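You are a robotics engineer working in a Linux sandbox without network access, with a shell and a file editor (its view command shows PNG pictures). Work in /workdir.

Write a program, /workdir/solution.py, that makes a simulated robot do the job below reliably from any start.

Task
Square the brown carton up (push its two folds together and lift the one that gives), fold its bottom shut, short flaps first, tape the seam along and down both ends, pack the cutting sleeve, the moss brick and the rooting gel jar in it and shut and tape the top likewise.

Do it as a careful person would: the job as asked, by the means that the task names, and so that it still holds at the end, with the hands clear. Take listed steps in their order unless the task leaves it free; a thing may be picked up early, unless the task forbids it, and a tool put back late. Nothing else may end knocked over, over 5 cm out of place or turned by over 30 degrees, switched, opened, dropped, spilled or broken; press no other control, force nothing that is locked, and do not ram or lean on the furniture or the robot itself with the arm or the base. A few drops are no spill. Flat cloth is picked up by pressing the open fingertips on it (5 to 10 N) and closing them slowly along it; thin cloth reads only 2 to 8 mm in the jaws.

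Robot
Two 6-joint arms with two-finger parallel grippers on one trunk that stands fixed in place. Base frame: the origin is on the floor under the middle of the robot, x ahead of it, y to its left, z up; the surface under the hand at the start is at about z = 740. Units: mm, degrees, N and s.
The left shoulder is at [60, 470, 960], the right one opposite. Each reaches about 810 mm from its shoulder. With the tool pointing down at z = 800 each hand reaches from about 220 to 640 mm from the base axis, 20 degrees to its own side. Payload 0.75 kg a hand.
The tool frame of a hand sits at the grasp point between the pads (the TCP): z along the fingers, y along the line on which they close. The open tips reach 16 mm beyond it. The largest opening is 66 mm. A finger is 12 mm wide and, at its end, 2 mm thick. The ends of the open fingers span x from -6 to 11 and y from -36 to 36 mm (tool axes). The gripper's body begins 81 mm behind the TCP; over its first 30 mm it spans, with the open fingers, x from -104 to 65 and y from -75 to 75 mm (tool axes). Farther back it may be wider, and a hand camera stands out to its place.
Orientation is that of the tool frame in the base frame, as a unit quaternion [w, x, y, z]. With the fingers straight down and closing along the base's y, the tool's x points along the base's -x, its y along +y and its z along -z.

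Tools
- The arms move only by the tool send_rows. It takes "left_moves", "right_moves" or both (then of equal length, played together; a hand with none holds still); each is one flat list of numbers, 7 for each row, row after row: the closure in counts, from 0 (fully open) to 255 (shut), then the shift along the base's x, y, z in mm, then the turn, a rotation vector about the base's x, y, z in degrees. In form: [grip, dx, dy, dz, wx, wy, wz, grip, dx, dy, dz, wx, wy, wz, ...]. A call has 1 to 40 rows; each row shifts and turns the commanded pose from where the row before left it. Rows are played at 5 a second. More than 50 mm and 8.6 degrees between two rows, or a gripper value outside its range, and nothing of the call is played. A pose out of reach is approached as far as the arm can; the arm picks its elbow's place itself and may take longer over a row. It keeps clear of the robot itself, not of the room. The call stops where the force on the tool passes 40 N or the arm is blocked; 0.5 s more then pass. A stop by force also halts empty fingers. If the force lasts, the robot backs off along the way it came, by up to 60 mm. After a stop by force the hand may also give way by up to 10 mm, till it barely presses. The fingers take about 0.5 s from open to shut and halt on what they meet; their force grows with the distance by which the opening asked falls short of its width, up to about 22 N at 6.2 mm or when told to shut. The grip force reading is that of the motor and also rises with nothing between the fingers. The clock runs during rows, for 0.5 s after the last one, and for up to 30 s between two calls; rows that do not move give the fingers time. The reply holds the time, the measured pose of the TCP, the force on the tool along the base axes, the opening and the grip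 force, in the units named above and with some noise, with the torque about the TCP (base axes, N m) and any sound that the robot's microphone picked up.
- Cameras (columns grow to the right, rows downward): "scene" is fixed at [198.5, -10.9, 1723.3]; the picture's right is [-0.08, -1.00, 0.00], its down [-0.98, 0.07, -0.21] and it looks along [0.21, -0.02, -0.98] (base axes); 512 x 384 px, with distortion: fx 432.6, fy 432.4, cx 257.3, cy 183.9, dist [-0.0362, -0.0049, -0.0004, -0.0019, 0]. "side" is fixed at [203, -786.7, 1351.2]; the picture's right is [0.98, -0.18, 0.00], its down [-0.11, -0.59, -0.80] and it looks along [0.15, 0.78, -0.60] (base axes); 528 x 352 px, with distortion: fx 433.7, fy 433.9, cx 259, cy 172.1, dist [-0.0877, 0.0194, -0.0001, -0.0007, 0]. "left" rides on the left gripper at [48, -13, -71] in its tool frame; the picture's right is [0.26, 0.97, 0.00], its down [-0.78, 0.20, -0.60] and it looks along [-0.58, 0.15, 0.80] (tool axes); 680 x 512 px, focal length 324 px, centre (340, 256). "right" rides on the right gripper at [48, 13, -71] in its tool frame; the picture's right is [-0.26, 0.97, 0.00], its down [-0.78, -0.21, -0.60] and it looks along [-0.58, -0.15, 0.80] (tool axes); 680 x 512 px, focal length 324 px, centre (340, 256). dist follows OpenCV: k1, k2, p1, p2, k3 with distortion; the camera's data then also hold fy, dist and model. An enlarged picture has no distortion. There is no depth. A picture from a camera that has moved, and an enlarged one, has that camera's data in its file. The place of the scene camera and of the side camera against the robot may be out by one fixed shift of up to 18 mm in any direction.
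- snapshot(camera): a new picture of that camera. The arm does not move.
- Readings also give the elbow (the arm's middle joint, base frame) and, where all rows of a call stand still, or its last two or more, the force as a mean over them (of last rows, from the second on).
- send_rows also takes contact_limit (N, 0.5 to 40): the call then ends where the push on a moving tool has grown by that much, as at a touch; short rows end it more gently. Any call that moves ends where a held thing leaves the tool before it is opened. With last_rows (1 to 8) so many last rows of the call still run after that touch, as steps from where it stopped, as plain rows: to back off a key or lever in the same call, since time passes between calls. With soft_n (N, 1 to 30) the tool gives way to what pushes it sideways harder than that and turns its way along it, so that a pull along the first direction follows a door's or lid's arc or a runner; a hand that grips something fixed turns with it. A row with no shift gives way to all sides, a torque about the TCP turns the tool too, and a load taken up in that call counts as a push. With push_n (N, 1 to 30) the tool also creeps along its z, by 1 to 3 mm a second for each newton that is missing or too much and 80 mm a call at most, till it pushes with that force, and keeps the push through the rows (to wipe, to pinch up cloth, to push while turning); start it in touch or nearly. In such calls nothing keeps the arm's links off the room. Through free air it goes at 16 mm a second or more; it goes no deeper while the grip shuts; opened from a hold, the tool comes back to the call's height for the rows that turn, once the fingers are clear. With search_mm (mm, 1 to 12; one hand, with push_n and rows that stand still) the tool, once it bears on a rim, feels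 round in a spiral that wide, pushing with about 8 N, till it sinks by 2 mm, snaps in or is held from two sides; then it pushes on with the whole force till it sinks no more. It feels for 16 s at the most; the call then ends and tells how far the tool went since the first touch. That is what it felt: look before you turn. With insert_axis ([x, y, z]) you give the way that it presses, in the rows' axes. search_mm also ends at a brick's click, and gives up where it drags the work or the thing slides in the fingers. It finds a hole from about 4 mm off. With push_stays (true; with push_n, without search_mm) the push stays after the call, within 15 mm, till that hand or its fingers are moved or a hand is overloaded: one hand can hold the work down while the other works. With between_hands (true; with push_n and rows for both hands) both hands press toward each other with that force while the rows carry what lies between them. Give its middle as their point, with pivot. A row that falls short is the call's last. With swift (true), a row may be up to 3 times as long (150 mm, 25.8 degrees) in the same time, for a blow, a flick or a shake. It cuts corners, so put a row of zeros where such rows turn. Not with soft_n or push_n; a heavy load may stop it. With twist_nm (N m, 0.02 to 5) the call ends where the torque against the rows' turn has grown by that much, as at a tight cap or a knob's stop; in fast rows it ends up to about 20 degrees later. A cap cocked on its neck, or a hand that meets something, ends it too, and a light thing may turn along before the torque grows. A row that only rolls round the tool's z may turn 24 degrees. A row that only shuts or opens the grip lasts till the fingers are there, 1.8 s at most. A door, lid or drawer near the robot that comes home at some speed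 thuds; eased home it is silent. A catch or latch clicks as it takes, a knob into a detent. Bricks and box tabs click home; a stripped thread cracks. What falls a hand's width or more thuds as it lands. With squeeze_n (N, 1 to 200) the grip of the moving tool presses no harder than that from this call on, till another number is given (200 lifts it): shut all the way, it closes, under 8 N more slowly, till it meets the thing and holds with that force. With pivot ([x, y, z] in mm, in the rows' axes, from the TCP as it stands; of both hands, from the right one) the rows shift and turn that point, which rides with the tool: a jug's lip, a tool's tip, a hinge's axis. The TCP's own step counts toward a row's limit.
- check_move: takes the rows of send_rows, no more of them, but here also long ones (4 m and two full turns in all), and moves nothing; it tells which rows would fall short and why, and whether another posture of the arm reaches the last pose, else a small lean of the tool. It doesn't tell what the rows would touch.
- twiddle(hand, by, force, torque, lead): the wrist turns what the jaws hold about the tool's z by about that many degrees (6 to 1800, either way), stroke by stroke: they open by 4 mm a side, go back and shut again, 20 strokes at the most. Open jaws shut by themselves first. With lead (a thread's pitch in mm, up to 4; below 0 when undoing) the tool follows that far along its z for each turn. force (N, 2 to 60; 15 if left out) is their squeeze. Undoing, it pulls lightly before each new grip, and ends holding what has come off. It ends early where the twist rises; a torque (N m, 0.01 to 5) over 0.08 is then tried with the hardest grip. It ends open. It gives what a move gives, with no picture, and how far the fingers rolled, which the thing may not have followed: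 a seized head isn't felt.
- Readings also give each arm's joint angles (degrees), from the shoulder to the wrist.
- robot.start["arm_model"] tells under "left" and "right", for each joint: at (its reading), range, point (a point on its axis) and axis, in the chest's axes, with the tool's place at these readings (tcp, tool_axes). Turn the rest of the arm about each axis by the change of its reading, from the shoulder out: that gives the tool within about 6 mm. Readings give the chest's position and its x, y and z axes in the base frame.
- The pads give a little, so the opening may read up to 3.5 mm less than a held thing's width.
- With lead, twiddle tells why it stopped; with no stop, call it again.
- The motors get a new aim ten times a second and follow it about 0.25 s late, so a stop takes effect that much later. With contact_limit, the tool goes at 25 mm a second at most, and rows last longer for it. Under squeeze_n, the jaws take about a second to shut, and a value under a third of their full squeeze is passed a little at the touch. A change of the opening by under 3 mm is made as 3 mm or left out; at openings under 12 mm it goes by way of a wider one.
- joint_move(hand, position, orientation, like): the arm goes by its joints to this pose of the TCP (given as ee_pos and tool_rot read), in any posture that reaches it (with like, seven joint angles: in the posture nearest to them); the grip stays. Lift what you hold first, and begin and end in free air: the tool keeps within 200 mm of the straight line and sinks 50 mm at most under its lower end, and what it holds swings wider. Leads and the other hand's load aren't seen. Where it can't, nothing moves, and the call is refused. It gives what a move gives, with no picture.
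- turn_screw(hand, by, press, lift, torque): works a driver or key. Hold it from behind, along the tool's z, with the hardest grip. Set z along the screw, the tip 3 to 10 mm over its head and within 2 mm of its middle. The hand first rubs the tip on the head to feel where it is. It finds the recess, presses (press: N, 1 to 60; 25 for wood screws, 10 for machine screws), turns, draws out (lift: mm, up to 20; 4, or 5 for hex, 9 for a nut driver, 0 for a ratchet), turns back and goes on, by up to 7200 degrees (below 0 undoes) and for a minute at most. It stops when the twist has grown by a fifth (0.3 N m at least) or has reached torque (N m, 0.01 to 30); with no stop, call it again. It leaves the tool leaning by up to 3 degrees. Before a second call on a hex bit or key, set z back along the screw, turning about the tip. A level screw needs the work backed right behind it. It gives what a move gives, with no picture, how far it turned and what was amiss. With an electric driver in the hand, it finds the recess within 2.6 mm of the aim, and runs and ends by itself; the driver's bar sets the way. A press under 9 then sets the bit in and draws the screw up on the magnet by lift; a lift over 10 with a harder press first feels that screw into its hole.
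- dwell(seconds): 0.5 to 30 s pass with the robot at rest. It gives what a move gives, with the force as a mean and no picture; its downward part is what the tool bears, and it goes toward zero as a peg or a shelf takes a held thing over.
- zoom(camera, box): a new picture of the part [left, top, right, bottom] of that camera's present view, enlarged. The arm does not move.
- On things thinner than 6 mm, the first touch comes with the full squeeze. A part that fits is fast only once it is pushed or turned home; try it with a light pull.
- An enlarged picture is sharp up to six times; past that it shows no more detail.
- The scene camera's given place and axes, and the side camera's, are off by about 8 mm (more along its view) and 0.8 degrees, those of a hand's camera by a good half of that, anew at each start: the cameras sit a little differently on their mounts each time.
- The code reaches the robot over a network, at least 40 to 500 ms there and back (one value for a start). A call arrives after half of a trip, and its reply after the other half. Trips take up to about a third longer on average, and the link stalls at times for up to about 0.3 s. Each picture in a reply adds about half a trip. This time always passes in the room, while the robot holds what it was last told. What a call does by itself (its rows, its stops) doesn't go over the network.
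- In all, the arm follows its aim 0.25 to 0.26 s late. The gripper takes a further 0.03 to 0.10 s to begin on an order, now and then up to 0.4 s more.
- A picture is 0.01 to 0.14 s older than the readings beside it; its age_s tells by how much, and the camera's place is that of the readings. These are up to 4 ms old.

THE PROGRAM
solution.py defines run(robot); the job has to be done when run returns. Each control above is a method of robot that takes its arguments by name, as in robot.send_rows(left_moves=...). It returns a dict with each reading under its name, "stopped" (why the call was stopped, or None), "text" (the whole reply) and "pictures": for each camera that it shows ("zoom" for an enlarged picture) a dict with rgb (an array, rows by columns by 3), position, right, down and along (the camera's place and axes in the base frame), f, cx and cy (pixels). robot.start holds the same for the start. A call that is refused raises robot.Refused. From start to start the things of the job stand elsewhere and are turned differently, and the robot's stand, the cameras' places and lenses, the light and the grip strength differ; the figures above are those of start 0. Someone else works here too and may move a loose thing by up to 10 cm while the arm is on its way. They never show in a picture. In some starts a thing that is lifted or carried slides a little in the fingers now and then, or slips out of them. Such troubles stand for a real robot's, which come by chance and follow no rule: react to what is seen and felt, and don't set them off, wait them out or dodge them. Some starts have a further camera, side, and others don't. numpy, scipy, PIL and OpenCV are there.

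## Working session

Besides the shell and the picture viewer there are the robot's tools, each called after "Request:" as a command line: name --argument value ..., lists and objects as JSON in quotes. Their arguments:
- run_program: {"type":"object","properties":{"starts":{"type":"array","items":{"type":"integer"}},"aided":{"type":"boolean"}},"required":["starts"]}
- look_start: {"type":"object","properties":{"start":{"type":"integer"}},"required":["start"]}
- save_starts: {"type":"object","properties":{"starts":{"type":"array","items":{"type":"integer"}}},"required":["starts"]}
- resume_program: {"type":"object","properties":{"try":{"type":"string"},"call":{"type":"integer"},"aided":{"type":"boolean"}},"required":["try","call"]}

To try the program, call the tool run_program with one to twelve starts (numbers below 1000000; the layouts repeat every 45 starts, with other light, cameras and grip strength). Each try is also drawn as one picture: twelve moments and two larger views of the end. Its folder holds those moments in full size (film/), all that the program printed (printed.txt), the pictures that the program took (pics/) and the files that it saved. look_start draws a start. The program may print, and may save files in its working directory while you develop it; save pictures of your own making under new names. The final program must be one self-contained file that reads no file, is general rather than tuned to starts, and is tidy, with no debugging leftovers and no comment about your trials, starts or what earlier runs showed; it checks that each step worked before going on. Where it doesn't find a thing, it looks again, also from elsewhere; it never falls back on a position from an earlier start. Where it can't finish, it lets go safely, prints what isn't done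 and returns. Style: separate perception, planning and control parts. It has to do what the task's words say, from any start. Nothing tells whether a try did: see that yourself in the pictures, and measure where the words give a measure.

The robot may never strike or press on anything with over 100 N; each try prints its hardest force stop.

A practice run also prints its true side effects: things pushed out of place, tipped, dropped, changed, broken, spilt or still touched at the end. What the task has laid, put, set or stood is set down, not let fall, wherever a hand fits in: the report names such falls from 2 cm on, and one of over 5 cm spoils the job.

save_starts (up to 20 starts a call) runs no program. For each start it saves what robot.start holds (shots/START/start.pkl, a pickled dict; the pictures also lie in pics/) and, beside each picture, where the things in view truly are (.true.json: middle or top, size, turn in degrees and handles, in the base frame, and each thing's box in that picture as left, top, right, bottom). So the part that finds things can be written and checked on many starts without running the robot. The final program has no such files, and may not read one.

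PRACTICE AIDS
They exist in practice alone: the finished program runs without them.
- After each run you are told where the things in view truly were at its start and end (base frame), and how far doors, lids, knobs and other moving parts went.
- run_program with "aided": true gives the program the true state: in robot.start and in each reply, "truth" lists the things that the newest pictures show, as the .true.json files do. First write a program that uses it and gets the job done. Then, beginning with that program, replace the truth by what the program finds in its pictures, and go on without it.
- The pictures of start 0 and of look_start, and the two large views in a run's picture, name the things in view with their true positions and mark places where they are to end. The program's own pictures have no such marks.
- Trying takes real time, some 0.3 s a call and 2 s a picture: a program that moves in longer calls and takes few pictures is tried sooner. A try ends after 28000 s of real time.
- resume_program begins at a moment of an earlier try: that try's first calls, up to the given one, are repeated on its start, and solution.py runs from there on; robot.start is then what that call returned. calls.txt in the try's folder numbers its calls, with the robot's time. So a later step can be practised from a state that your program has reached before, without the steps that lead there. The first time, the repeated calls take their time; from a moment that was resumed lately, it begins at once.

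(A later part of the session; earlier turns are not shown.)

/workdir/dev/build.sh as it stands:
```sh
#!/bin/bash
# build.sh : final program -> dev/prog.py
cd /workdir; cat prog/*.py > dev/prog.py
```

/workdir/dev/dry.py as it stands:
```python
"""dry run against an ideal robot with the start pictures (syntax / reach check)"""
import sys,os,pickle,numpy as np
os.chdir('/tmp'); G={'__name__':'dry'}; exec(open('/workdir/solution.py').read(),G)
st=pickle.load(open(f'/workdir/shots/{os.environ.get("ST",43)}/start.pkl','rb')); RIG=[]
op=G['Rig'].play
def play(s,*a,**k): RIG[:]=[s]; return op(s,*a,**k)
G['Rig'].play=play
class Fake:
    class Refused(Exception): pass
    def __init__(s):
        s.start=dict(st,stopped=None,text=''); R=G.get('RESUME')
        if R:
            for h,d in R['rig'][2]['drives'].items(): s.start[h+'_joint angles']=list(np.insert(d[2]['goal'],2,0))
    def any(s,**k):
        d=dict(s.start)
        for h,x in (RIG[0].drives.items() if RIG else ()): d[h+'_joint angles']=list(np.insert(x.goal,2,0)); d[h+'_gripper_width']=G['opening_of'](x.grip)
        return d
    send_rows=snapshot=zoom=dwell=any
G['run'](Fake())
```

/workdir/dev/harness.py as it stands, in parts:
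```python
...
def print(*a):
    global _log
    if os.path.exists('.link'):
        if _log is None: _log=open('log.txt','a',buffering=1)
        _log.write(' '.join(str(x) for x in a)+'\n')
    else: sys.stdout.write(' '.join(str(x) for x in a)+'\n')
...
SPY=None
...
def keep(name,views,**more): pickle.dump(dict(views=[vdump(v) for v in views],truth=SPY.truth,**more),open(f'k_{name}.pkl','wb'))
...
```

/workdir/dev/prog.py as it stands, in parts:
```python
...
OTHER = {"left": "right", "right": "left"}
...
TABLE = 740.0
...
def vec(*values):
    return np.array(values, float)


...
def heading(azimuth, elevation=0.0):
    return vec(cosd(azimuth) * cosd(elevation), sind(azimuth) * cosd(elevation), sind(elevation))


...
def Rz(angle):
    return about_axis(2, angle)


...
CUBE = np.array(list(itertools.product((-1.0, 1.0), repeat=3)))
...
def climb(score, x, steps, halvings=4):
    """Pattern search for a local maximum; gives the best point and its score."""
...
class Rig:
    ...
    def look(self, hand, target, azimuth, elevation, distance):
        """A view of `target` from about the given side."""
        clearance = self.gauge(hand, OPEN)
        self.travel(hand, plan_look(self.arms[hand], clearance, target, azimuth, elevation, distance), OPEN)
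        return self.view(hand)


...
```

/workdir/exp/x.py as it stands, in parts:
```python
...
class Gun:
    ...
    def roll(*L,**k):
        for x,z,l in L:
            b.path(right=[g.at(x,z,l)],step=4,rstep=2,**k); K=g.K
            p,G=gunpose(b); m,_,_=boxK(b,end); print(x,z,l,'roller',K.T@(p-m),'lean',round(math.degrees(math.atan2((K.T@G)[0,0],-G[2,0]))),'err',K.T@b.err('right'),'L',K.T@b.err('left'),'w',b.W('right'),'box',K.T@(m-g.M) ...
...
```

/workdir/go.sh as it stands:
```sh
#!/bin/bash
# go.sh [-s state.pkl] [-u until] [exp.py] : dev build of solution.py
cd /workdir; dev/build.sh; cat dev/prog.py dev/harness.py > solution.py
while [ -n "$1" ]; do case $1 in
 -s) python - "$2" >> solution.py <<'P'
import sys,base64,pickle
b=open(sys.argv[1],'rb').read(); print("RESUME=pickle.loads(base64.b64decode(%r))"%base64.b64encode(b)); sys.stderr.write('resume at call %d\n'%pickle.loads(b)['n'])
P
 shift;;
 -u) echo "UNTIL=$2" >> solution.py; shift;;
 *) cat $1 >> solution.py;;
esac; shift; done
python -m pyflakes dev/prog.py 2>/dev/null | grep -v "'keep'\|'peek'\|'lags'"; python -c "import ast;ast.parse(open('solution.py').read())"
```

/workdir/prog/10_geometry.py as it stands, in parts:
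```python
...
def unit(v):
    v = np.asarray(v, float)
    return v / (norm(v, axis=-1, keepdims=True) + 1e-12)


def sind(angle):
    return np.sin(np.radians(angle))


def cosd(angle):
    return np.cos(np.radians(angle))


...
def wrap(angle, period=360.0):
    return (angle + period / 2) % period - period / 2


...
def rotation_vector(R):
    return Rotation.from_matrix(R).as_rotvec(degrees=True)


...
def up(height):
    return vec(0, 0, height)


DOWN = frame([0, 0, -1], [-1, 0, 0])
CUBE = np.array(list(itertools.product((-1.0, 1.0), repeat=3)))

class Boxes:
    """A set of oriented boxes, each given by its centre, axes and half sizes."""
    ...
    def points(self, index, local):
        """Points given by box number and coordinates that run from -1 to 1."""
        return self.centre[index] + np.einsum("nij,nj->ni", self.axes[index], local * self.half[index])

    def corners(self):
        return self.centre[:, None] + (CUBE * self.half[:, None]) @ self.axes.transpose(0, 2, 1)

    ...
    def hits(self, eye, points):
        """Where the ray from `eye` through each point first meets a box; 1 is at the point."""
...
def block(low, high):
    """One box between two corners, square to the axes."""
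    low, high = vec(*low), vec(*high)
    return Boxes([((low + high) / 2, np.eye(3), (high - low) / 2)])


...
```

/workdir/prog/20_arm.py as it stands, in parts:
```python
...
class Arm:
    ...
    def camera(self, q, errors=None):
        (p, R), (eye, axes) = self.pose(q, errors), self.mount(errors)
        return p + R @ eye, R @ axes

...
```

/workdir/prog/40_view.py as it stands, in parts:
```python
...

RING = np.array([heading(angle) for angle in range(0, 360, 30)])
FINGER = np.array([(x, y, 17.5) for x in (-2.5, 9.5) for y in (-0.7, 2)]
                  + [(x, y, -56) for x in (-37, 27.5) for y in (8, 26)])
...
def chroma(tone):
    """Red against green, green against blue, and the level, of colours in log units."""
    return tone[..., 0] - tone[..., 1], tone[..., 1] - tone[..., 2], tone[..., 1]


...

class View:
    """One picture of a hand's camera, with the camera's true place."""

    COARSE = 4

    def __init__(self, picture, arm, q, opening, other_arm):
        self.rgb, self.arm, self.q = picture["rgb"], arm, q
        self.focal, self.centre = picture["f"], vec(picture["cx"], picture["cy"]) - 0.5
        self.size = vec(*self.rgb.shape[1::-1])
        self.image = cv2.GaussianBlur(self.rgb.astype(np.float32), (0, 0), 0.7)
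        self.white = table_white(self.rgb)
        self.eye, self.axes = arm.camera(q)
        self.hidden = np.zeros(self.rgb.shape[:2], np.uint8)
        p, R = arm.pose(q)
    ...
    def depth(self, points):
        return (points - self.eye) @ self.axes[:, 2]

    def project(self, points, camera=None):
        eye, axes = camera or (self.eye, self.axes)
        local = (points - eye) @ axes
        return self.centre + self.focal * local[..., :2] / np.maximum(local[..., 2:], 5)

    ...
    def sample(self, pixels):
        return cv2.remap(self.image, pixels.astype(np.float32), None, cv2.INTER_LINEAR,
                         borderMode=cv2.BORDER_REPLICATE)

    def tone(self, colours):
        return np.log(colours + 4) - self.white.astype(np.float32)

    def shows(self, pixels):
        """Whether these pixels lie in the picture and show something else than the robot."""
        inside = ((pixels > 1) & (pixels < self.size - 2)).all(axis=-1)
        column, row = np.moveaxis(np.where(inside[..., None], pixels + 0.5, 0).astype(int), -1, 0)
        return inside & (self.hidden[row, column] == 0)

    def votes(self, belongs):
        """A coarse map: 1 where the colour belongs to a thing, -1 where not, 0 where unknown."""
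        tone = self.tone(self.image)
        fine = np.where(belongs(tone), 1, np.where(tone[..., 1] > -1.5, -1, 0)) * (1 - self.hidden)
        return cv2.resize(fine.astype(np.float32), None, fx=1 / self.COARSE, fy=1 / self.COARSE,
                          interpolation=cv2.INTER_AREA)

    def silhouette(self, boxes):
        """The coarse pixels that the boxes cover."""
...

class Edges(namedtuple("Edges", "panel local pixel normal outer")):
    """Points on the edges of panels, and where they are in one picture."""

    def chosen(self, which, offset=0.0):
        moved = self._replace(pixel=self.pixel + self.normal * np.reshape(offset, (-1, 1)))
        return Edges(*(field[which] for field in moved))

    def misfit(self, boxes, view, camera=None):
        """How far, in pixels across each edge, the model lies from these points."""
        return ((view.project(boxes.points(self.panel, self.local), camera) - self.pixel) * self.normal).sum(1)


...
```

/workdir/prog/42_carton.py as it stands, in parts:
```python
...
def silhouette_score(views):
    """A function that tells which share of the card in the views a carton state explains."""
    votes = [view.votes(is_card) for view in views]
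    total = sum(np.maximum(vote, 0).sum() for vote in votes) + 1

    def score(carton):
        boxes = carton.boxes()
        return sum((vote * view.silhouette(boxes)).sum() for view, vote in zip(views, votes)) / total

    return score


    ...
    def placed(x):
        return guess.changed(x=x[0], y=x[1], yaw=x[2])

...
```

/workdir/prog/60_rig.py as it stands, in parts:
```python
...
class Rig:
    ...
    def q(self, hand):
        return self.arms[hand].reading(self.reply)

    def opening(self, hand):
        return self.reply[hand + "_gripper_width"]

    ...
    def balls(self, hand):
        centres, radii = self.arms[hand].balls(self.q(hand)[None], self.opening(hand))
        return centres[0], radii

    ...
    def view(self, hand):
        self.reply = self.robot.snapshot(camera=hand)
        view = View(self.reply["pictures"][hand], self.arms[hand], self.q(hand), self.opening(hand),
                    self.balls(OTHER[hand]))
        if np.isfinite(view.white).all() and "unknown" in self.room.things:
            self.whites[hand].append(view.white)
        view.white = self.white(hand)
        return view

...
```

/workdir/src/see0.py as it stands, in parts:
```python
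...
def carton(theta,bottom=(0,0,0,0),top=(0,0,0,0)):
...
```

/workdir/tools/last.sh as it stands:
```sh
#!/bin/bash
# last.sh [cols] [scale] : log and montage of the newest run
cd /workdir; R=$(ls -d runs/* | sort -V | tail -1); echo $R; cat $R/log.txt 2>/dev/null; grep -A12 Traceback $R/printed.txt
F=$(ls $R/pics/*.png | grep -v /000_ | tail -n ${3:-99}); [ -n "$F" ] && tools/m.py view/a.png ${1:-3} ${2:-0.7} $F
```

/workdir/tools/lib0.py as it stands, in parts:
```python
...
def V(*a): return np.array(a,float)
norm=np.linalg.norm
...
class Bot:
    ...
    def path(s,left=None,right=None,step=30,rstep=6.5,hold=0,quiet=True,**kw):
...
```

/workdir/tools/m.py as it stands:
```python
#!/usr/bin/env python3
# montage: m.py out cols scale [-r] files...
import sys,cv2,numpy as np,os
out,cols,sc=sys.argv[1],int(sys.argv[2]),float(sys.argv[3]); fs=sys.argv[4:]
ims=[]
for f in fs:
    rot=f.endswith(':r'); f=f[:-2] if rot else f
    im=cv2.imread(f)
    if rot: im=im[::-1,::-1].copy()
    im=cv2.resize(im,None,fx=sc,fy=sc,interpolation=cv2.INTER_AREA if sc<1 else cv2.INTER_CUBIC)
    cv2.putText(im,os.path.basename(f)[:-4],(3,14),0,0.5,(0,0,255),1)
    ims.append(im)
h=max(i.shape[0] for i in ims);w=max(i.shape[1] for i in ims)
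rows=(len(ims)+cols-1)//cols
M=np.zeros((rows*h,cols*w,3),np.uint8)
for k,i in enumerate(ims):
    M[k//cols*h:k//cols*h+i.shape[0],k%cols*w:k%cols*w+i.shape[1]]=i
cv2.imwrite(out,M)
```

```bash
cd /workdir; python - <<'P'
s=open('prog/60_rig.py').read()
s=s.replace("""        self.reply = self.robot.snapshot(camera=hand)
        view = View(self.reply["pictures"][hand], self.arms[hand], self.q(hand), self.opening(hand),
                    self.balls(OTHER[hand]))
""","""        picture = self.robot.snapshot(camera=hand)["pictures"][hand]
        view = View(picture, self.arms[hand], self.q(hand), self.opening(hand), self.balls(OTHER[hand]))
""")
open('prog/60_rig.py','w').write(s)
s=open('dev/dry.py').read()
s=s.replace("    send_rows=snapshot=zoom=dwell=any","    send_rows=dwell=any\n    def snapshot(s,**k): return dict(pictures=st['pictures'],text='',stopped=None)")
open('dev/dry.py','w').write(s)
P
./go.sh
```

```text
(no output)
```

Request:
run_program --starts '[3]' --aided true

```text
start 3: the program ran to its end; ended at 225 s after 81 calls; force stops 0; side effects: none; picture: runs/062_start3/film.png
truly, at the start (base frame, mm): brown carton middle [428.0, -191.0, 742.0], turned -106.0 degrees; cutting sleeve middle [558.0, 13.0, 759.0], turned -86.0 degrees; brown carton inside top [385.0, -179.0, 818.0], turned -106.0 degrees; moss brick middle [440.0, -9.0, 756.0], turned -90.0 degrees; rooting gel jar middle [361.0, 13.0, 760.0], turned -96.0 degrees; brown carton back top flap middle [471.0, -360.0, 751.0], turned to 0.0 degrees (shut 90.0, open 0.0); brown carton back wall middle [386.0, -335.0, 751.0], turned to 178.0 degrees (shut 90.0, open 0.0); brown carton right bottom flap middle [294.0, -345.0, 744.0], turned to -0.0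 degrees (shut 90.0, open 0.0); brown carton back bottom flap middle [301.0, -310.0, 751.0], turned to 0.0 degrees (shut 90.0, open 0.0); brown carton left bottom flap middle [356.0, -134.0, 748.0], turned to 0.0 degrees (shut 90.0, open 0.0); brown carton front top flap middle [513.0, -216.0, 742.0], turned to 0.0 degrees (shut 90.0, open 0.0); brown carton front bottom flap middle [343.0, -166.0, 742.0], turned to 0.0 degrees (shut 90.0, open 0.0); brown carton left wall middle [438.0, -158.0, 748.0], turned to 2.0 degrees (shut 90.0, open 0.0); brown carton left top flap middle [519.0, -182.0, 748.0], turned to 0.0 degrees (shut 90.0, open 0.0); red tape gun middle [486.0, -683.0, 769.0], turned -26.0 degrees
truly, at the end (base frame, mm): cutting sleeve middle [558.0, 13.0, 759.0], turned -86.0 degrees; brown carton inside top [385.0, -179.0, 818.0], turned -106.0 degrees; moss brick middle [440.0, -9.0, 756.0], turned -90.0 degrees; rooting gel jar middle [361.0, 13.0, 760.0], turned -96.0 degrees; brown carton back wall middle [386.0, -335.0, 751.0], turned to 178.0 degrees (shut 90.0, open 0.0); brown carton right bottom flap middle [294.0, -345.0, 744.0], turned to -0.0 degrees (shut 90.0, open 0.0); brown carton back bottom flap middle [301.0, -310.0, 751.0], turned to 0.0 degrees (shut 90.0, open 0.0); brown carton back top flap middle [471.0, -360.0, 751.0], turned to 0.0 degrees (shut 90.0, open 0.0); brown carton front bottom flap middle [343.0, -166.0, 742.0], turned to 0.0 degrees (shut 90.0, open 0.0); brown carton front top flap middle [513.0, -216.0, 742.0], turned to 0.0 degrees (shut 90.0, open 0.0); red tape gun middle [486.0, -683.0, 769.0], turned -26.0 degrees
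truly, parts that move: brown carton back top flap turns from 90 (shut) to 0 (open) degrees: 0 at the start, 0 to 0 on the way, 0 at the end; brown carton back wall turns from 90 (shut) to 0 (open) degrees: 178 at the start, 178 to 178 on the way, 178 at the end; brown carton right bottom flap turns from 90 (shut) to 0 (open) degrees: -0 at the start, -0 to -0 on the way, -0 at the end; brown carton back bottom flap turns from 90 (shut) to 0 (open) degrees: 0 at the start, 0 to 0 on the way, 0 at the end; brown carton left bottom flap turns from 90 (shut) to 0 (open) degrees: 0 at the start, 0 to 0 on the way, 0 at the end; brown carton front top flap turns from 90 (shut) to 0 (open) degrees: 0 at the start, 0 to 0 on the way, 0 at the end; brown carton front bottom flap turns from 90 (shut) to 0 (open) degrees: 0 at the start, 0 to 0 on the way, 0 at the end; brown carton left wall turns from 90 (shut) to 0 (open) degrees: 2 at the start, 2 to 2 on the way, 2 at the end
```

```bash
cd /workdir; tools/last.sh 3 0.55 6
```

```text
runs/062_start3
## survey
[ 427.5 -202.5  743.5 -105. ] [ 432.2 -189.1  743.5 -106.6] [0.1 0.6 0.7 0.7 0.8 0.9 0.9 0.9 0.9 0.9 0.9 0.9 0.9 0.9 0.9 0.9 0.9 1.  1.  1.  1.  1.  1.  1.  1.  1.  1.  1.  1.  1. ]
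== saved 00 call 81 t 144
```

View /workdir/view/a.png

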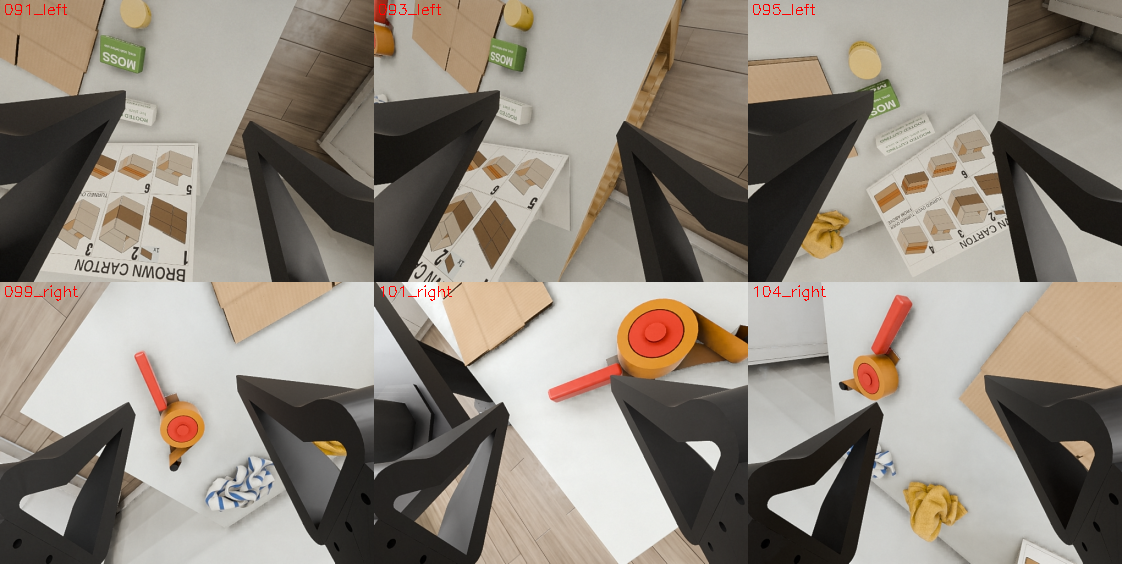

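```bash
cd /workdir; cat > dev/lib.py <<'E'
import sys,pickle,time,glob,os; sys.path.insert(0,'/workdir/dev')
from prog import *
np.set_printoptions(precision=1,suppress=True,linewidth=200)
def load(run,name):
    d=pickle.load(open(f'/workdir/runs/{run}/k_{name}.pkl','rb')); V=[]
    for e in d['views']:
        v=object.__new__(View); v.__dict__.update(e); v.rgb=cv2.imdecode(e['rgb'],1); v.hidden=cv2.imdecode(e['hidden'],0); v.image=cv2.GaussianBlur(v.rgb.astype(np.float32),(0,0),0.7)
        v.arm=object.__new__(Arm); v.arm.__dict__.update(e['arm']); V.append(v)
    d['views']=V; return V,d
def show(ims,cols=3,scale=1.0,out='/workdir/view/a.png'):
    ims=[cv2.resize(np.clip(i,0,255).astype(np.uint8),None,fx=scale,fy=scale,interpolation=cv2.INTER_AREA if scale<1 else cv2.INTER_CUBIC) for i in ims]; ims=[i[:,:,::-1] if i.ndim==3 else np.dstack([i]*3) for i in ims]
    h=max(i.shape[0] for i in ims); w=max(i.shape[1] for i in ims); M=np.zeros((-(-len(ims)//cols)*h,cols*w,3),np.uint8)
    for k,i in enumerate(ims): M[k//cols*h:k//cols*h+i.shape[0],k%cols*w:k%cols*w+i.shape[1]]=i
    cv2.imwrite(out,M)
def dots(im,uv,col=(0,0,255),r=1):
    for u in np.reshape(uv,(-1,2)):
        if np.abs(u).max()<5000: cv2.circle(im,(int(u[0]*16+.5),int(u[1]*16+.5)),int(r*16),col,-1,cv2.LINE_AA,4)
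    return im
E
cat > exp/x1.py <<'E'
def experiment(job):
    rig=job.rig; t=SPY.truth['red tape gun']; c=vec(*t['centre'])+Rz(t['yaw'])@vec(20,0,0); V=[]
    for side in ((120,88,300),(100,40,290),(190,40,290),(150,55,250),(240,45,290),(60,55,280),(130,25,330)):
        try: V.append(rig.look('right',c,*side))
        except Setback as e: print(side,e)
    keep('gun2',V)
E
./go.sh -s runs/062_start3/st_00.pkl exp/x1.py
```

```text
resume at call 81
```

Request:
resume_program --try "062_start3" --call 81 --aided true

```text
start 3: the program ran to its end; ended at 262 s after 14 calls; force stops 0; side effects: none; picture: runs/063_start3/film.png
truly, at the start (base frame, mm): brown carton middle [428.0, -191.0, 742.0], turned -106.0 degrees; cutting sleeve middle [558.0, 13.0, 759.0], turned -86.0 degrees; brown carton inside top [385.0, -179.0, 818.0], turned -106.0 degrees; moss brick middle [440.0, -9.0, 756.0], turned -90.0 degrees; rooting gel jar middle [361.0, 13.0, 760.0], turned -96.0 degrees; brown carton back top flap middle [471.0, -360.0, 751.0], turned to 0.0 degrees (shut 90.0, open 0.0); brown carton back wall middle [386.0, -335.0, 751.0], turned to 178.0 degrees (shut 90.0, open 0.0); brown carton right bottom flap middle [294.0, -345.0, 744.0], turned to -0.0 degrees (shut 90.0, open 0.0); brown carton back bottom flap middle [301.0, -310.0, 751.0], turned to 0.0 degrees (shut 90.0, open 0.0); brown carton left bottom flap middle [356.0, -134.0, 748.0], turned to 0.0 degrees (shut 90.0, open 0.0); brown carton front top flap middle [513.0, -216.0, 742.0], turned to 0.0 degrees (shut 90.0, open 0.0); brown carton front bottom flap middle [343.0, -166.0, 742.0], turned to 0.0 degrees (shut 90.0, open 0.0); brown carton left wall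 middle [438.0, -158.0, 748.0], turned to 2.0 degrees (shut 90.0, open 0.0); brown carton left top flap middle [519.0, -182.0, 748.0], turned to 0.0 degrees (shut 90.0, open 0.0); red tape gun middle [486.0, -683.0, 769.0], turned -26.0 degrees
truly, at the end (base frame, mm): brown carton middle [428.0, -191.0, 742.0], turned -106.0 degrees; cutting sleeve middle [558.0, 13.0, 759.0], turned -86.0 degrees; brown carton inside top [385.0, -179.0, 818.0], turned -106.0 degrees; moss brick middle [440.0, -9.0, 756.0], turned -90.0 degrees; rooting gel jar middle [361.0, 13.0, 760.0], turned -96.0 degrees; brown carton right top flap middle [457.0, -393.0, 744.0], turned to -0.0 degrees (shut 90.0, open 0.0); brown carton back top flap middle [471.0, -360.0, 751.0], turned to 0.0 degrees (shut 90.0, open 0.0); brown carton back wall middle [386.0, -335.0, 751.0], turned to 178.0 degrees (shut 90.0, open 0.0); brown carton right bottom flap middle [294.0, -345.0, 744.0], turned to -0.0 degrees (shut 90.0, open 0.0); red tape gun middle [486.0, -683.0, 769.0], turned -26.0 degrees; brown carton back bottom flap middle [301.0, -310.0, 751.0], turned to 0.0 degrees (shut 90.0, open 0.0); brown carton front top flap middle [513.0, -216.0, 742.0], turned to 0.0 degrees (shut 90.0, open 0.0); brown carton front bottom flap middle [343.0, -166.0, 742.0], turned to 0.0 degrees (shut 90.0, open 0.0); brown carton left top flap middle [519.0, -182.0, 748.0], turned to 0.0 degrees (shut 90.0, open 0.0); brown carton left wall middle [438.0, -158.0, 748.0], turned to 2.0 degrees (shut 90.0, open 0.0); brown carton left bottom flap middle [356.0, -134.0, 748.0], turned to 0.0 degrees (shut 90.0, open 0.0)
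truly, parts that move: brown carton back top flap turns from 90 (shut) to 0 (open) degrees: 0 at the start, 0 to 0 on the way, 0 at the end; brown carton back wall turns from 90 (shut) to 0 (open) degrees: 178 at the start, 178 to 178 on the way, 178 at the end; brown carton right bottom flap turns from 90 (shut) to 0 (open) degrees: -0 at the start, -0 to -0 on the way, -0 at the end; brown carton back bottom flap turns from 90 (shut) to 0 (open) degrees: 0 at the start, 0 to 0 on the way, 0 at the end; brown carton left bottom flap turns from 90 (shut) to 0 (open) degrees: 0 at the start, 0 to 0 on the way, 0 at the end; brown carton front top flap turns from 90 (shut) to 0 (open) degrees: 0 at the start, 0 to 0 on the way, 0 at the end; brown carton front bottom flap turns from 90 (shut) to 0 (open) degrees: 0 at the start, 0 to 0 on the way, 0 at the end; brown carton left wall turns from 90 (shut) to 0 (open) degrees: 2 at the start, 2 to 2 on the way, 2 at the end
```

```bash
cd /workdir; tools/last.sh 3 0.55 7
```

```text
runs/063_start3
```

View /workdir/view/a.png

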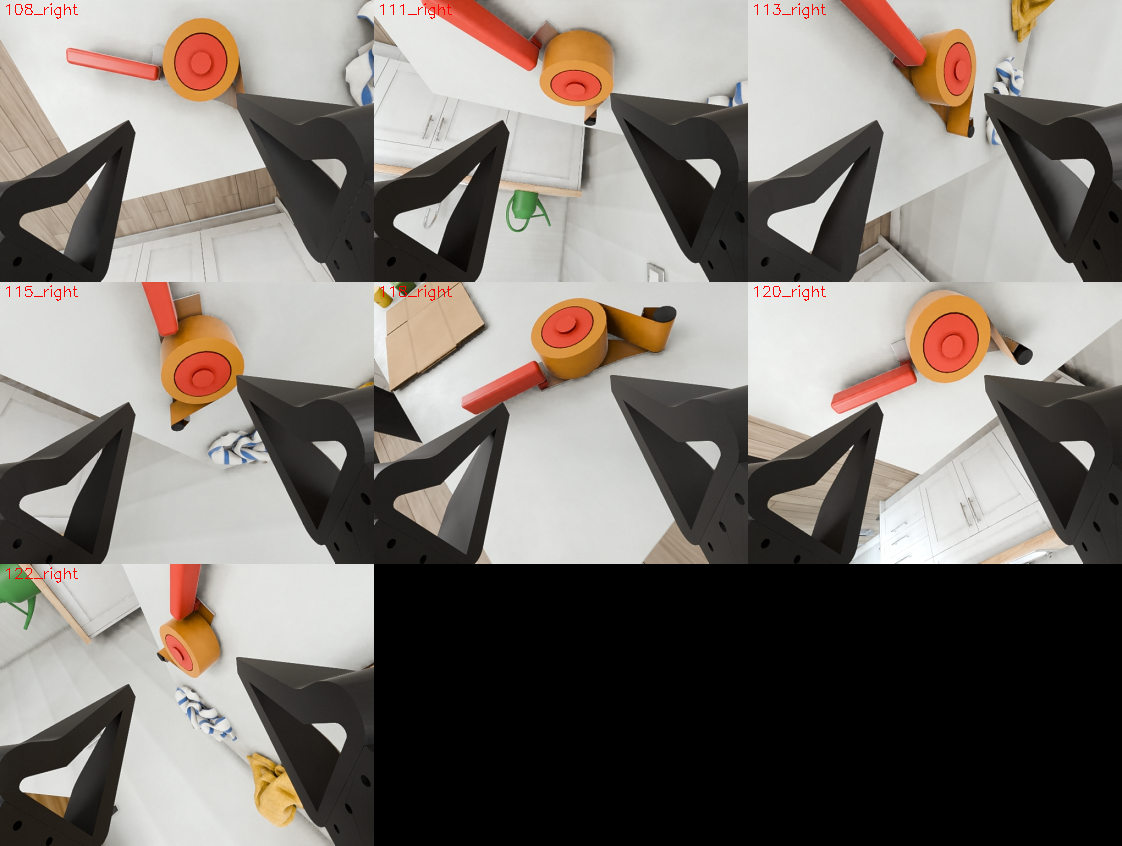

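```bash
cd /workdir; cat > dev/t_gun.py <<'E'
from lib import *
V,d=load('063_start3','gun2'); t=d['truth']['red tape gun']
g=Rz(-0.6); c=g@(vec(*t['centre'])-vec(428,-191,0))+vec(432.2,-189.1,0); G=g@Rz(t['yaw']); print(c)
T=[v.tone(v.image) for v in V]
def cls(T):
    u,v,l=chroma(T); return (u>0.75)&(v<0.55*u), (u>0.3)&(v>0.6)&(v>0.9*u)
red=[cls(t)[0] for t in T]; org=[cls(t)[1] for t in T]
for nm,M in (('red',red),('org',org)):
    X=np.vstack([np.stack(chroma(t),-1)[cv2.erode(m.astype(np.uint8),np.ones((3,3)))>0] for t,m in zip(T,M)]); print(nm,np.percentile(X,[1,10,50,90,99],axis=0).T.round(2).tolist())
ring=np.array([heading(a) for a in range(0,360,10)])
def cyl(x,y,r,z0,z1): return np.vstack([ring*r+(x,y,z) for z in (z0,z1)])
def hull(v,P):
    m=np.zeros(v.rgb.shape[:2],np.uint8); cv2.fillConvexPoly(m,cv2.convexHull((v.project(c+P@G.T)*16).astype(np.int32)),255,cv2.LINE_AA,4); return cv2.erode(m,np.ones((2,2)))/255. if 0 else m/255.
def fit(shape,x,st,W):
    x,b=climb(lambda x:sum((hull(v,shape(x))*w).sum() for v,w in zip(V,W)),x,st,4); print(x); return shape(x)
W=[np.where(r,1,np.where(o,-0.1,-1))*(1-v.hidden) for v,r,o in zip(V,red,org)]
H=fit(lambda x:(CUBE*x[3:6])@Rz(x[6]).T+x[:3],[-94,-17,0,60,12,15,0],[3,3,3,3,2,2,3],W)
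W=[np.where(r,1,-1)*(1-v.hidden) for v,r,o in zip(V,red,org)]
D=fit(lambda x:cyl(*x,x[3]),[25,5,38,24],[4,4,2,3],W)
W=[np.where(r|o,0.6,-1)*(1-v.hidden) for v,r,o in zip(V,red,org)]
R=fit(lambda x:cyl(*x),[25,5,52,-24,24],[4,4,2,3,3],W)
W=[np.where(t[...,1]<-1.2,1,-1)*(1-v.hidden) for v,t in zip(V,T)]
K=fit(lambda x:cyl(*x,x[3]),[141,-50,12,25],[4,4,1,3],W)
ims=[]
for v in V[:6]:
    im=v.rgb.copy()
    for P in (H,D,R,K): dots(im,v.project(c+P@G.T),(0,0,255),1.3)
    ims.append(im[:260,100:640])
show(ims,2,1)
E
python dev/t_gun.py
```

```text
[ 485.  -681.7  769. ]
red [[0.79, 0.89, 1.0, 1.15, 1.36], [0.15, 0.2, 0.27, 0.4, 0.59], [-1.87, -1.27, -0.94, -0.79, -0.67]]
org [[0.34, 0.36, 0.4, 0.52, 0.7], [0.63, 0.69, 0.89, 2.07, 3.01], [-1.99, -1.02, -0.44, -0.31, -0.27]]
[-78.6 -15.5   0.   57.4   8.8  13.8   0.4]
[39.  12.  36.  24.8]
[ 40.   11.   50.8 -25.1  24.8]
[143.  -46.   13.1  25. ]
```

View /workdir/view/a.png

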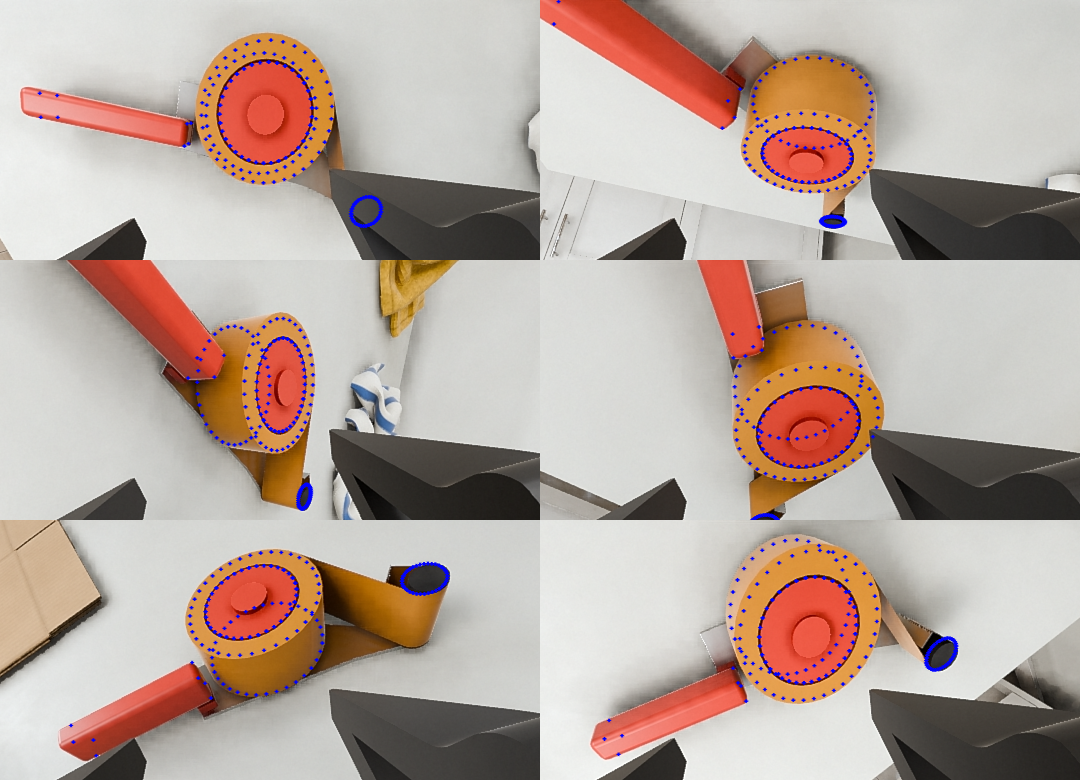

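```bash
cd /workdir; cat >> prog/30_things.py <<'E'
def disc(x, y, radius, *heights):
    return np.vstack([RING * radius + (x, y, z) for z in heights])


class Gun(namedtuple("Gun", "p R")):
    """The tape gun. Its origin is where the handle is gripped, x runs toward the head, z along the roll."""

    ROLLER, ROLLER_RADIUS, HALF_WIDTH = vec(217, -32, 0), 13.0, 29.0
    HUB = vec(114.5, 27, 25)
    HANDLE = CUBE * (66, 9.5, 14) - (12, 0, 0)
    RED = (HANDLE, disc(*HUB[:2], 37, 25))
    ORANGE = (disc(*HUB[:2], 51.5, -25, 25),
              np.vstack([disc(*ROLLER[:2], 13, -24, 24), [(150, 64, -24), (150, 64, 24)]])[[*range(0, 8), *range(12, 20), -2, -1]])

    def at(self, local):
        return self.p + local @ self.R.T

    def boxes(self):
        parts = block((-79, -11, -15), (56, 11, 15)) + block((56, -26, -29), (167, 80, 29))
        return (parts + block((167, -47, -29), (232, 45, 29))).placed(self.p, self.R)


class Good(namedtuple("Good", "name size place yaw")):
    """One of the things to pack, lying with `size` along its x, y and z; `place` is under its middle."""

    SIZES = {"cutting sleeve": (140, 42, 38), "moss brick": (85, 52, 32), "rooting gel jar": (48, 48, 40)}

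    @property
    def round(self):
        return self.name.endswith("jar")

    @property
    def top(self):
        return self.place + up(self.size[2])

    def boxes(self):
        return Boxes([(self.place + up(self.size[2] / 2), Rz(self.yaw), vec(*self.size) / 2)])


E
python - <<'P'
s=open('/workdir/prog/30_things.py').read()
s=s.replace("""    ORANGE = (disc(*HUB[:2], 51.5, -25, 25),
              np.vstack([disc(*ROLLER[:2], 13, -24, 24), [(150, 64, -24), (150, 64, 24)]])[[*range(0, 8), *range(12, 20), -2, -1]])
""","""    ORANGE = (disc(*HUB[:2], 51.5, -25, 25), disc(*ROLLER[:2], 13.5, -24, 24),
              np.vstack([disc(152, 61, 1, -24, 24), disc(226, -23, 1, -24, 24)]))
""")
open('/workdir/prog/30_things.py','w').write(s)
s=open('/workdir/prog/40_view.py').read()
s=s.replace("RING = np.array([heading(angle) for angle in range(0, 360, 30)])\n","")
s=s.replace("""    COARSE = 4

""","")
a=s.index("    def votes"); b=s.index("class Edges")
s=s[:a]+'''    def votes(self, belongs, shrink):
        """A smaller map: 1 where the colour belongs to a thing, -1 where not, 0 where unknown."""
        tone = self.tone(self.image)
        fine = np.where(belongs(tone), 1, np.where(tone[..., 1] > -1.5, -1, 0)) * (1 - self.hidden)
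        return cv2.resize(fine.astype(np.float32), None, fx=1 / shrink, fy=1 / shrink, interpolation=cv2.INTER_AREA)

    def tally(self, votes, bodies):
        """The sum of the votes that some convex bodies, each given by points, cover."""
        mask = np.zeros(votes.shape, np.uint8)
        for body in bodies:
            polygon = ((self.project(body) + 0.5) * votes.shape[1] / self.size[0] - 0.5) * 16
            cv2.fillConvexPoly(mask, cv2.convexHull(polygon.astype(np.int32)), 1, shift=4)
        return float(np.vdot(votes, mask))


'''+s[b:]
s=s.replace('''class View:''','''def is_red(tone):
    u, v, _ = chroma(tone)
    return (u > 0.68) & (v < 0.6 * u)


def is_orange(tone):
    u, v, _ = chroma(tone)
    return (u > 0.3) & (v > 0.6) & (v > 0.9 * u)


def is_green(tone):
    u, v, _ = chroma(tone)
    return (u < -0.06) & (v > 0.2)


def is_yellow(tone):
    u, v, _ = chroma(tone)
    return (u > 0.03) & (u < 0.32) & (v > 0.28) & (v > 2.4 * u)


def is_grey(tone):
    u, v, level = chroma(tone)
    return (np.hypot(u, v) < 0.13) & (level > -1.2)


class View:''')
open('/workdir/prog/40_view.py','w').write(s)
s=open('/workdir/prog/10_geometry.py').read()
s=s.replace("CUBE = np","RING = np.array([heading(angle) for angle in range(0, 360, 15)])\nCUBE = np")
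open('/workdir/prog/10_geometry.py','w').write(s)
s=open('/workdir/prog/42_carton.py').read()
s=s.replace("view.votes(is_card)","view.votes(is_card, 4)").replace("""        boxes = carton.boxes()
        return sum((vote * view.silhouette(boxes)).sum() for view, vote in zip(views, votes)) / total""","""        panels = carton.boxes().corners()
        return sum(view.tally(vote, panels) for view, vote in zip(views, votes)) / total""")
open('/workdir/prog/42_carton.py','w').write(s)
P
cat > prog/44_goods.py <<'E'
# ======================================================================================
# Perception: the goods and the tape gun
# ======================================================================================

class Plan:
    """What several views show on a level plane, as a map seen from above."""

    CELL, TURN = 2.0, 6

    def __init__(self, views, middle, reach, screens=None):
        steps = np.arange(-reach, reach + 1, self.CELL)
        self.points = middle + np.stack(np.meshgrid(steps, steps, [0.0], indexing="ij"), axis=-1)[:, :, 0]
        self.tones, self.shown = [], []
        for view in views:
            pixels = view.project(self.points)
            shown = view.shows(pixels) & (unit(view.eye - self.points)[..., 2] > 0.5) & (view.depth(self.points) > 40)
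            if screens is not None:
                shown &= (screens.hits(view.eye, self.points.reshape(-1, 3)) > 1).reshape(shown.shape)
            self.tones.append(view.tone(view.sample(pixels)))
            self.shown.append(cv2.erode(shown.astype(np.uint8), np.ones((3, 3))).astype(np.float32))
        self.count = sum(self.shown)

    def mean(self, maps):
        """The mean over the views that show each cell."""
        return sum(each * shown for each, shown in zip(maps, self.shown)) / np.maximum(self.count, 1)

    def share(self, belongs):
        return self.mean(belongs(tone) for tone in self.tones)

    def edges(self):
        """For each direction, how clearly the colour changes that way: from 0 to 1."""
        tensors = []
        for tone, shown in zip(self.tones, self.shown):
            channels = np.dstack(chroma(tone)) * np.float32((1.5, 1.0, 1.0))
            gx, gy = (cv2.Sobel(channels, cv2.CV_32F, *order, scale=1 / 8) for order in ((0, 1), (1, 0)))
            a, b = (gx * gx - gy * gy).sum(2), 2 * (gx * gy).sum(2)
            power = np.hypot(a, b) + 1e-12
            grain = max(0.008, 5 * np.sqrt(np.median(power[shown > 0]))) if shown.any() else 1.0
            tensors.append((a / power, b / power, np.sqrt(power) / (np.sqrt(power) + grain)))
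        return [self.mean(strength * np.maximum(a * np.float32(cosd(2 * angle)) + b * np.float32(sind(2 * angle)), 0) ** 2
                          for a, b, strength in tensors) for angle in range(0, 180, self.TURN)]

    def cell(self, points):
        return (points[..., :2] - self.points[0, 0, :2]) / self.CELL

    def value(self, array, points):
        """A map's values at some points, interpolated."""
        cells = self.cell(points).reshape(1, -1, 2)[..., ::-1].astype(np.float32)
        return cv2.remap(array, cells, None, cv2.INTER_LINEAR)[0]


def top_outline(size, is_round):
    """The top face of a good: four stretches of outline points with their normals, and points within."""
    if is_round:
        sides = [[(heading(a) * size[0] / 2, a) for a in range(k, k + 90, 12)] for k in range(0, 360, 90)]
    else:
        sides = [[(Rz(90 * k) @ vec(size[k % 2] / 2, t * size[1 - k % 2] / 2, 0), 90 * k)
                  for t in np.linspace(-0.85, 0.85, size[1 - k % 2] // 9)] for k in range(4)]
    return sides, np.array([point * scale for side in sides for point, _ in side[::2] for scale in (0.5, 0.85)])


def find_good(name, size, views, middle, reach, screens=None):
    """The best match for a good lying with `size` near `middle`, which is on its floor, and its score."""
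    good = Good(name, size, middle, 0.0)
    margin = int(norm(size[:2]) / 2 / Plan.CELL) + 2
    plan = Plan(views, good.top, reach + margin * Plan.CELL, screens)
    colour = plan.share({"cutting sleeve": is_grey, "moss brick": is_green}.get(name, is_yellow))
    edges, (sides, within) = plan.edges(), top_outline(size, good.round)
    wide = [cv2.dilate(each, np.ones((2, 2))) for each in edges]

    def rate(read, maps, yaw):
        """`read` gives a map's value at an offset from the good's middle."""
        along = [np.mean([read(maps[round((angle + yaw) / Plan.TURN) % len(maps)], Rz(yaw) @ point)
                          for point, angle in side], axis=0) for side in sides]
        filled = np.mean([read(colour, point) for point in within @ Rz(yaw).T], axis=0)
        return np.prod(np.add(along, 0.02), axis=0) ** 0.25 * np.minimum(filled / 0.6, 1)

    def everywhere(array, offset):
        i, j = margin + np.round(offset[:2] / Plan.CELL).astype(int)
        return array[i:i + len(array) - 2 * margin, j:j + len(array) - 2 * margin]

    yaws = [0] if good.round else range(0, 180, 3)
    scores = np.array([rate(everywhere, wide, yaw) for yaw in yaws])
    k, i, j = np.unravel_index(scores.argmax(), scores.shape)
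    best, score = climb(lambda x: rate(lambda array, offset: plan.value(array, x + offset)[0], edges, x[2]),
                        [*plan.points[i + margin, j + margin, :2], yaws[k]], (1, 1, 0 if good.round else 1), 2)
    return good._replace(place=vec(*best[:2], middle[2]), yaw=best[2]), score


def gun_score(views, shrink):
    """A function that tells how well a pose of the gun explains the views; 1 is perfectly."""
    maps = [(view, view.votes(is_red, shrink), view.votes(lambda tone: is_red(tone) | is_orange(tone), shrink))
            for view in views]
    totals = [(1.0 * (red != 0).astype(np.float32)) for _, red, _ in maps]

    def score(gun, relative=False):
        reds, oranges = [gun.at(body) for body in Gun.RED], [gun.at(body) for body in Gun.ORANGE]
        total = 0.0
        for (view, red, both), known in zip(maps, totals):
            shown = reds[:1 + ((view.eye - gun.at(Gun.HUB)) @ gun.R[:, 2] > 0)]
            total += view.tally(known if relative else red, shown) + view.tally(known if relative else both, reds + oranges)
        return total

    return score


def find_gun(views):
    """The gun lying on its plate anywhere in the views, and how well it matches them."""

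    def lying(x):
        """`x` is the place of the hub and the gun's yaw."""
        return Gun(vec(*x[:2], TABLE + Gun.HALF_WIDTH) - Rz(x[2]) @ (Gun.HUB * (1, 1, 0)), Rz(x[2]))

    trials = []
    for view in views:
        red = (is_red(view.tone(view.image)) & (view.hidden == 0)).astype(np.uint8)
        _, _, stats, centres = cv2.connectedComponentsWithStats(red)
        for i in np.argsort(-stats[1:, cv2.CC_STAT_AREA])[:2] + 1:
            ray = view.ray(centres[i])
            hub = view.eye + ray * (TABLE + 54 - view.eye[2]) / min(ray[2], -0.1)
            trials += [vec(*hub[:2], yaw) for yaw in range(-180, 180, 15)]
    if not trials:
        return None, 0.0
    coarse, fine = gun_score(views, 4), gun_score(views, 2)
    best = max(trials, key=lambda x: coarse(lying(x)))
    best, _ = climb(lambda x: coarse(lying(x)), best, (10, 10, 6), 3)
    best, score = climb(lambda x: fine(lying(x)), best, (2, 2, 1), 3)
    return lying(best), score / max(fine(lying(best), relative=True), 1)


E
dev/build.sh; cat > dev/t_goods.py <<'E'
from lib import *
for run in sys.argv[1:]:
    V,d=load(run,'goods'); T=d['truth']; C,_=load(run,'calibration')
    for v in C: v.eye,v.axes=v.arm.camera(v.q)
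    for views in (V,V[:1],V[1:2],V[2:]):
        for n,size in Good.SIZES.items():
            t0=time.time(); g,s=find_good(n,size,views,vec(440,130,TABLE),240); print(len(views),n[:5],g.place[:2]-T[n]['centre'][:2],round(wrap(g.yaw-T[n]['yaw'],180),1),round(float(s),2),round(time.time()-t0,1),end=' | ')
        print()
    G,d=load(run,'gun'); t=d['truth']['red tape gun']
    for views in (G,G[:1],G[1:2],G[2:]):
        t0=time.time(); g,s=find_gun(views); print(g.at(vec(75,16,0))-t['centre'],round(rotation_vector(g.R)[2]-t['yaw'],1),round(s,2),round(time.time()-t0,1))
P=Plan(V,vec(440,130,778),300); show([np.max(P.edges(),0)*255,P.share(is_grey)*255,np.exp(P.tones[0])*190],3,1.2)
E
python dev/t_goods.py 062_start3
```

```text
3 cutti [3.  1.5] 0.0 0.54 0.3 | 3 moss  [4.  3.5] 0.0 0.78 0.2 | 3 rooti [3.5 3.5] -84.0 0.29 0.1 | 
1 cutti [-247.   338.5] -4.0 0.38 0.2 | 1 moss  [2.  2.5] 0.0 0.8 0.1 | 1 rooti [10.  16.5] -84.0 0.12 0.0 | 
1 cutti [-100.    43.5] -90.0 0.36 0.2 | 1 moss  [4.  3.5] 0.0 0.77 0.1 | 1 rooti [13.  37.5] -84.0 0.36 0.0 | 
1 cutti [0.  0.5] 2.5 0.53 0.2 | 1 moss  [ 6.5 23. ] -84.5 0.2 0.1 | 1 rooti [4. 3.] -84.0 0.44 0.0 | 
[-0.5  3.5  0. ] -0.3 0.68 0.1
[ 3.9 -1.5  0. ] -1.0 0.59 0.0
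[-1.9  3.   0. ] -1.0 0.73 0.0
[-0.8  2.1  0. ] -2.0 0.68 0.0
```

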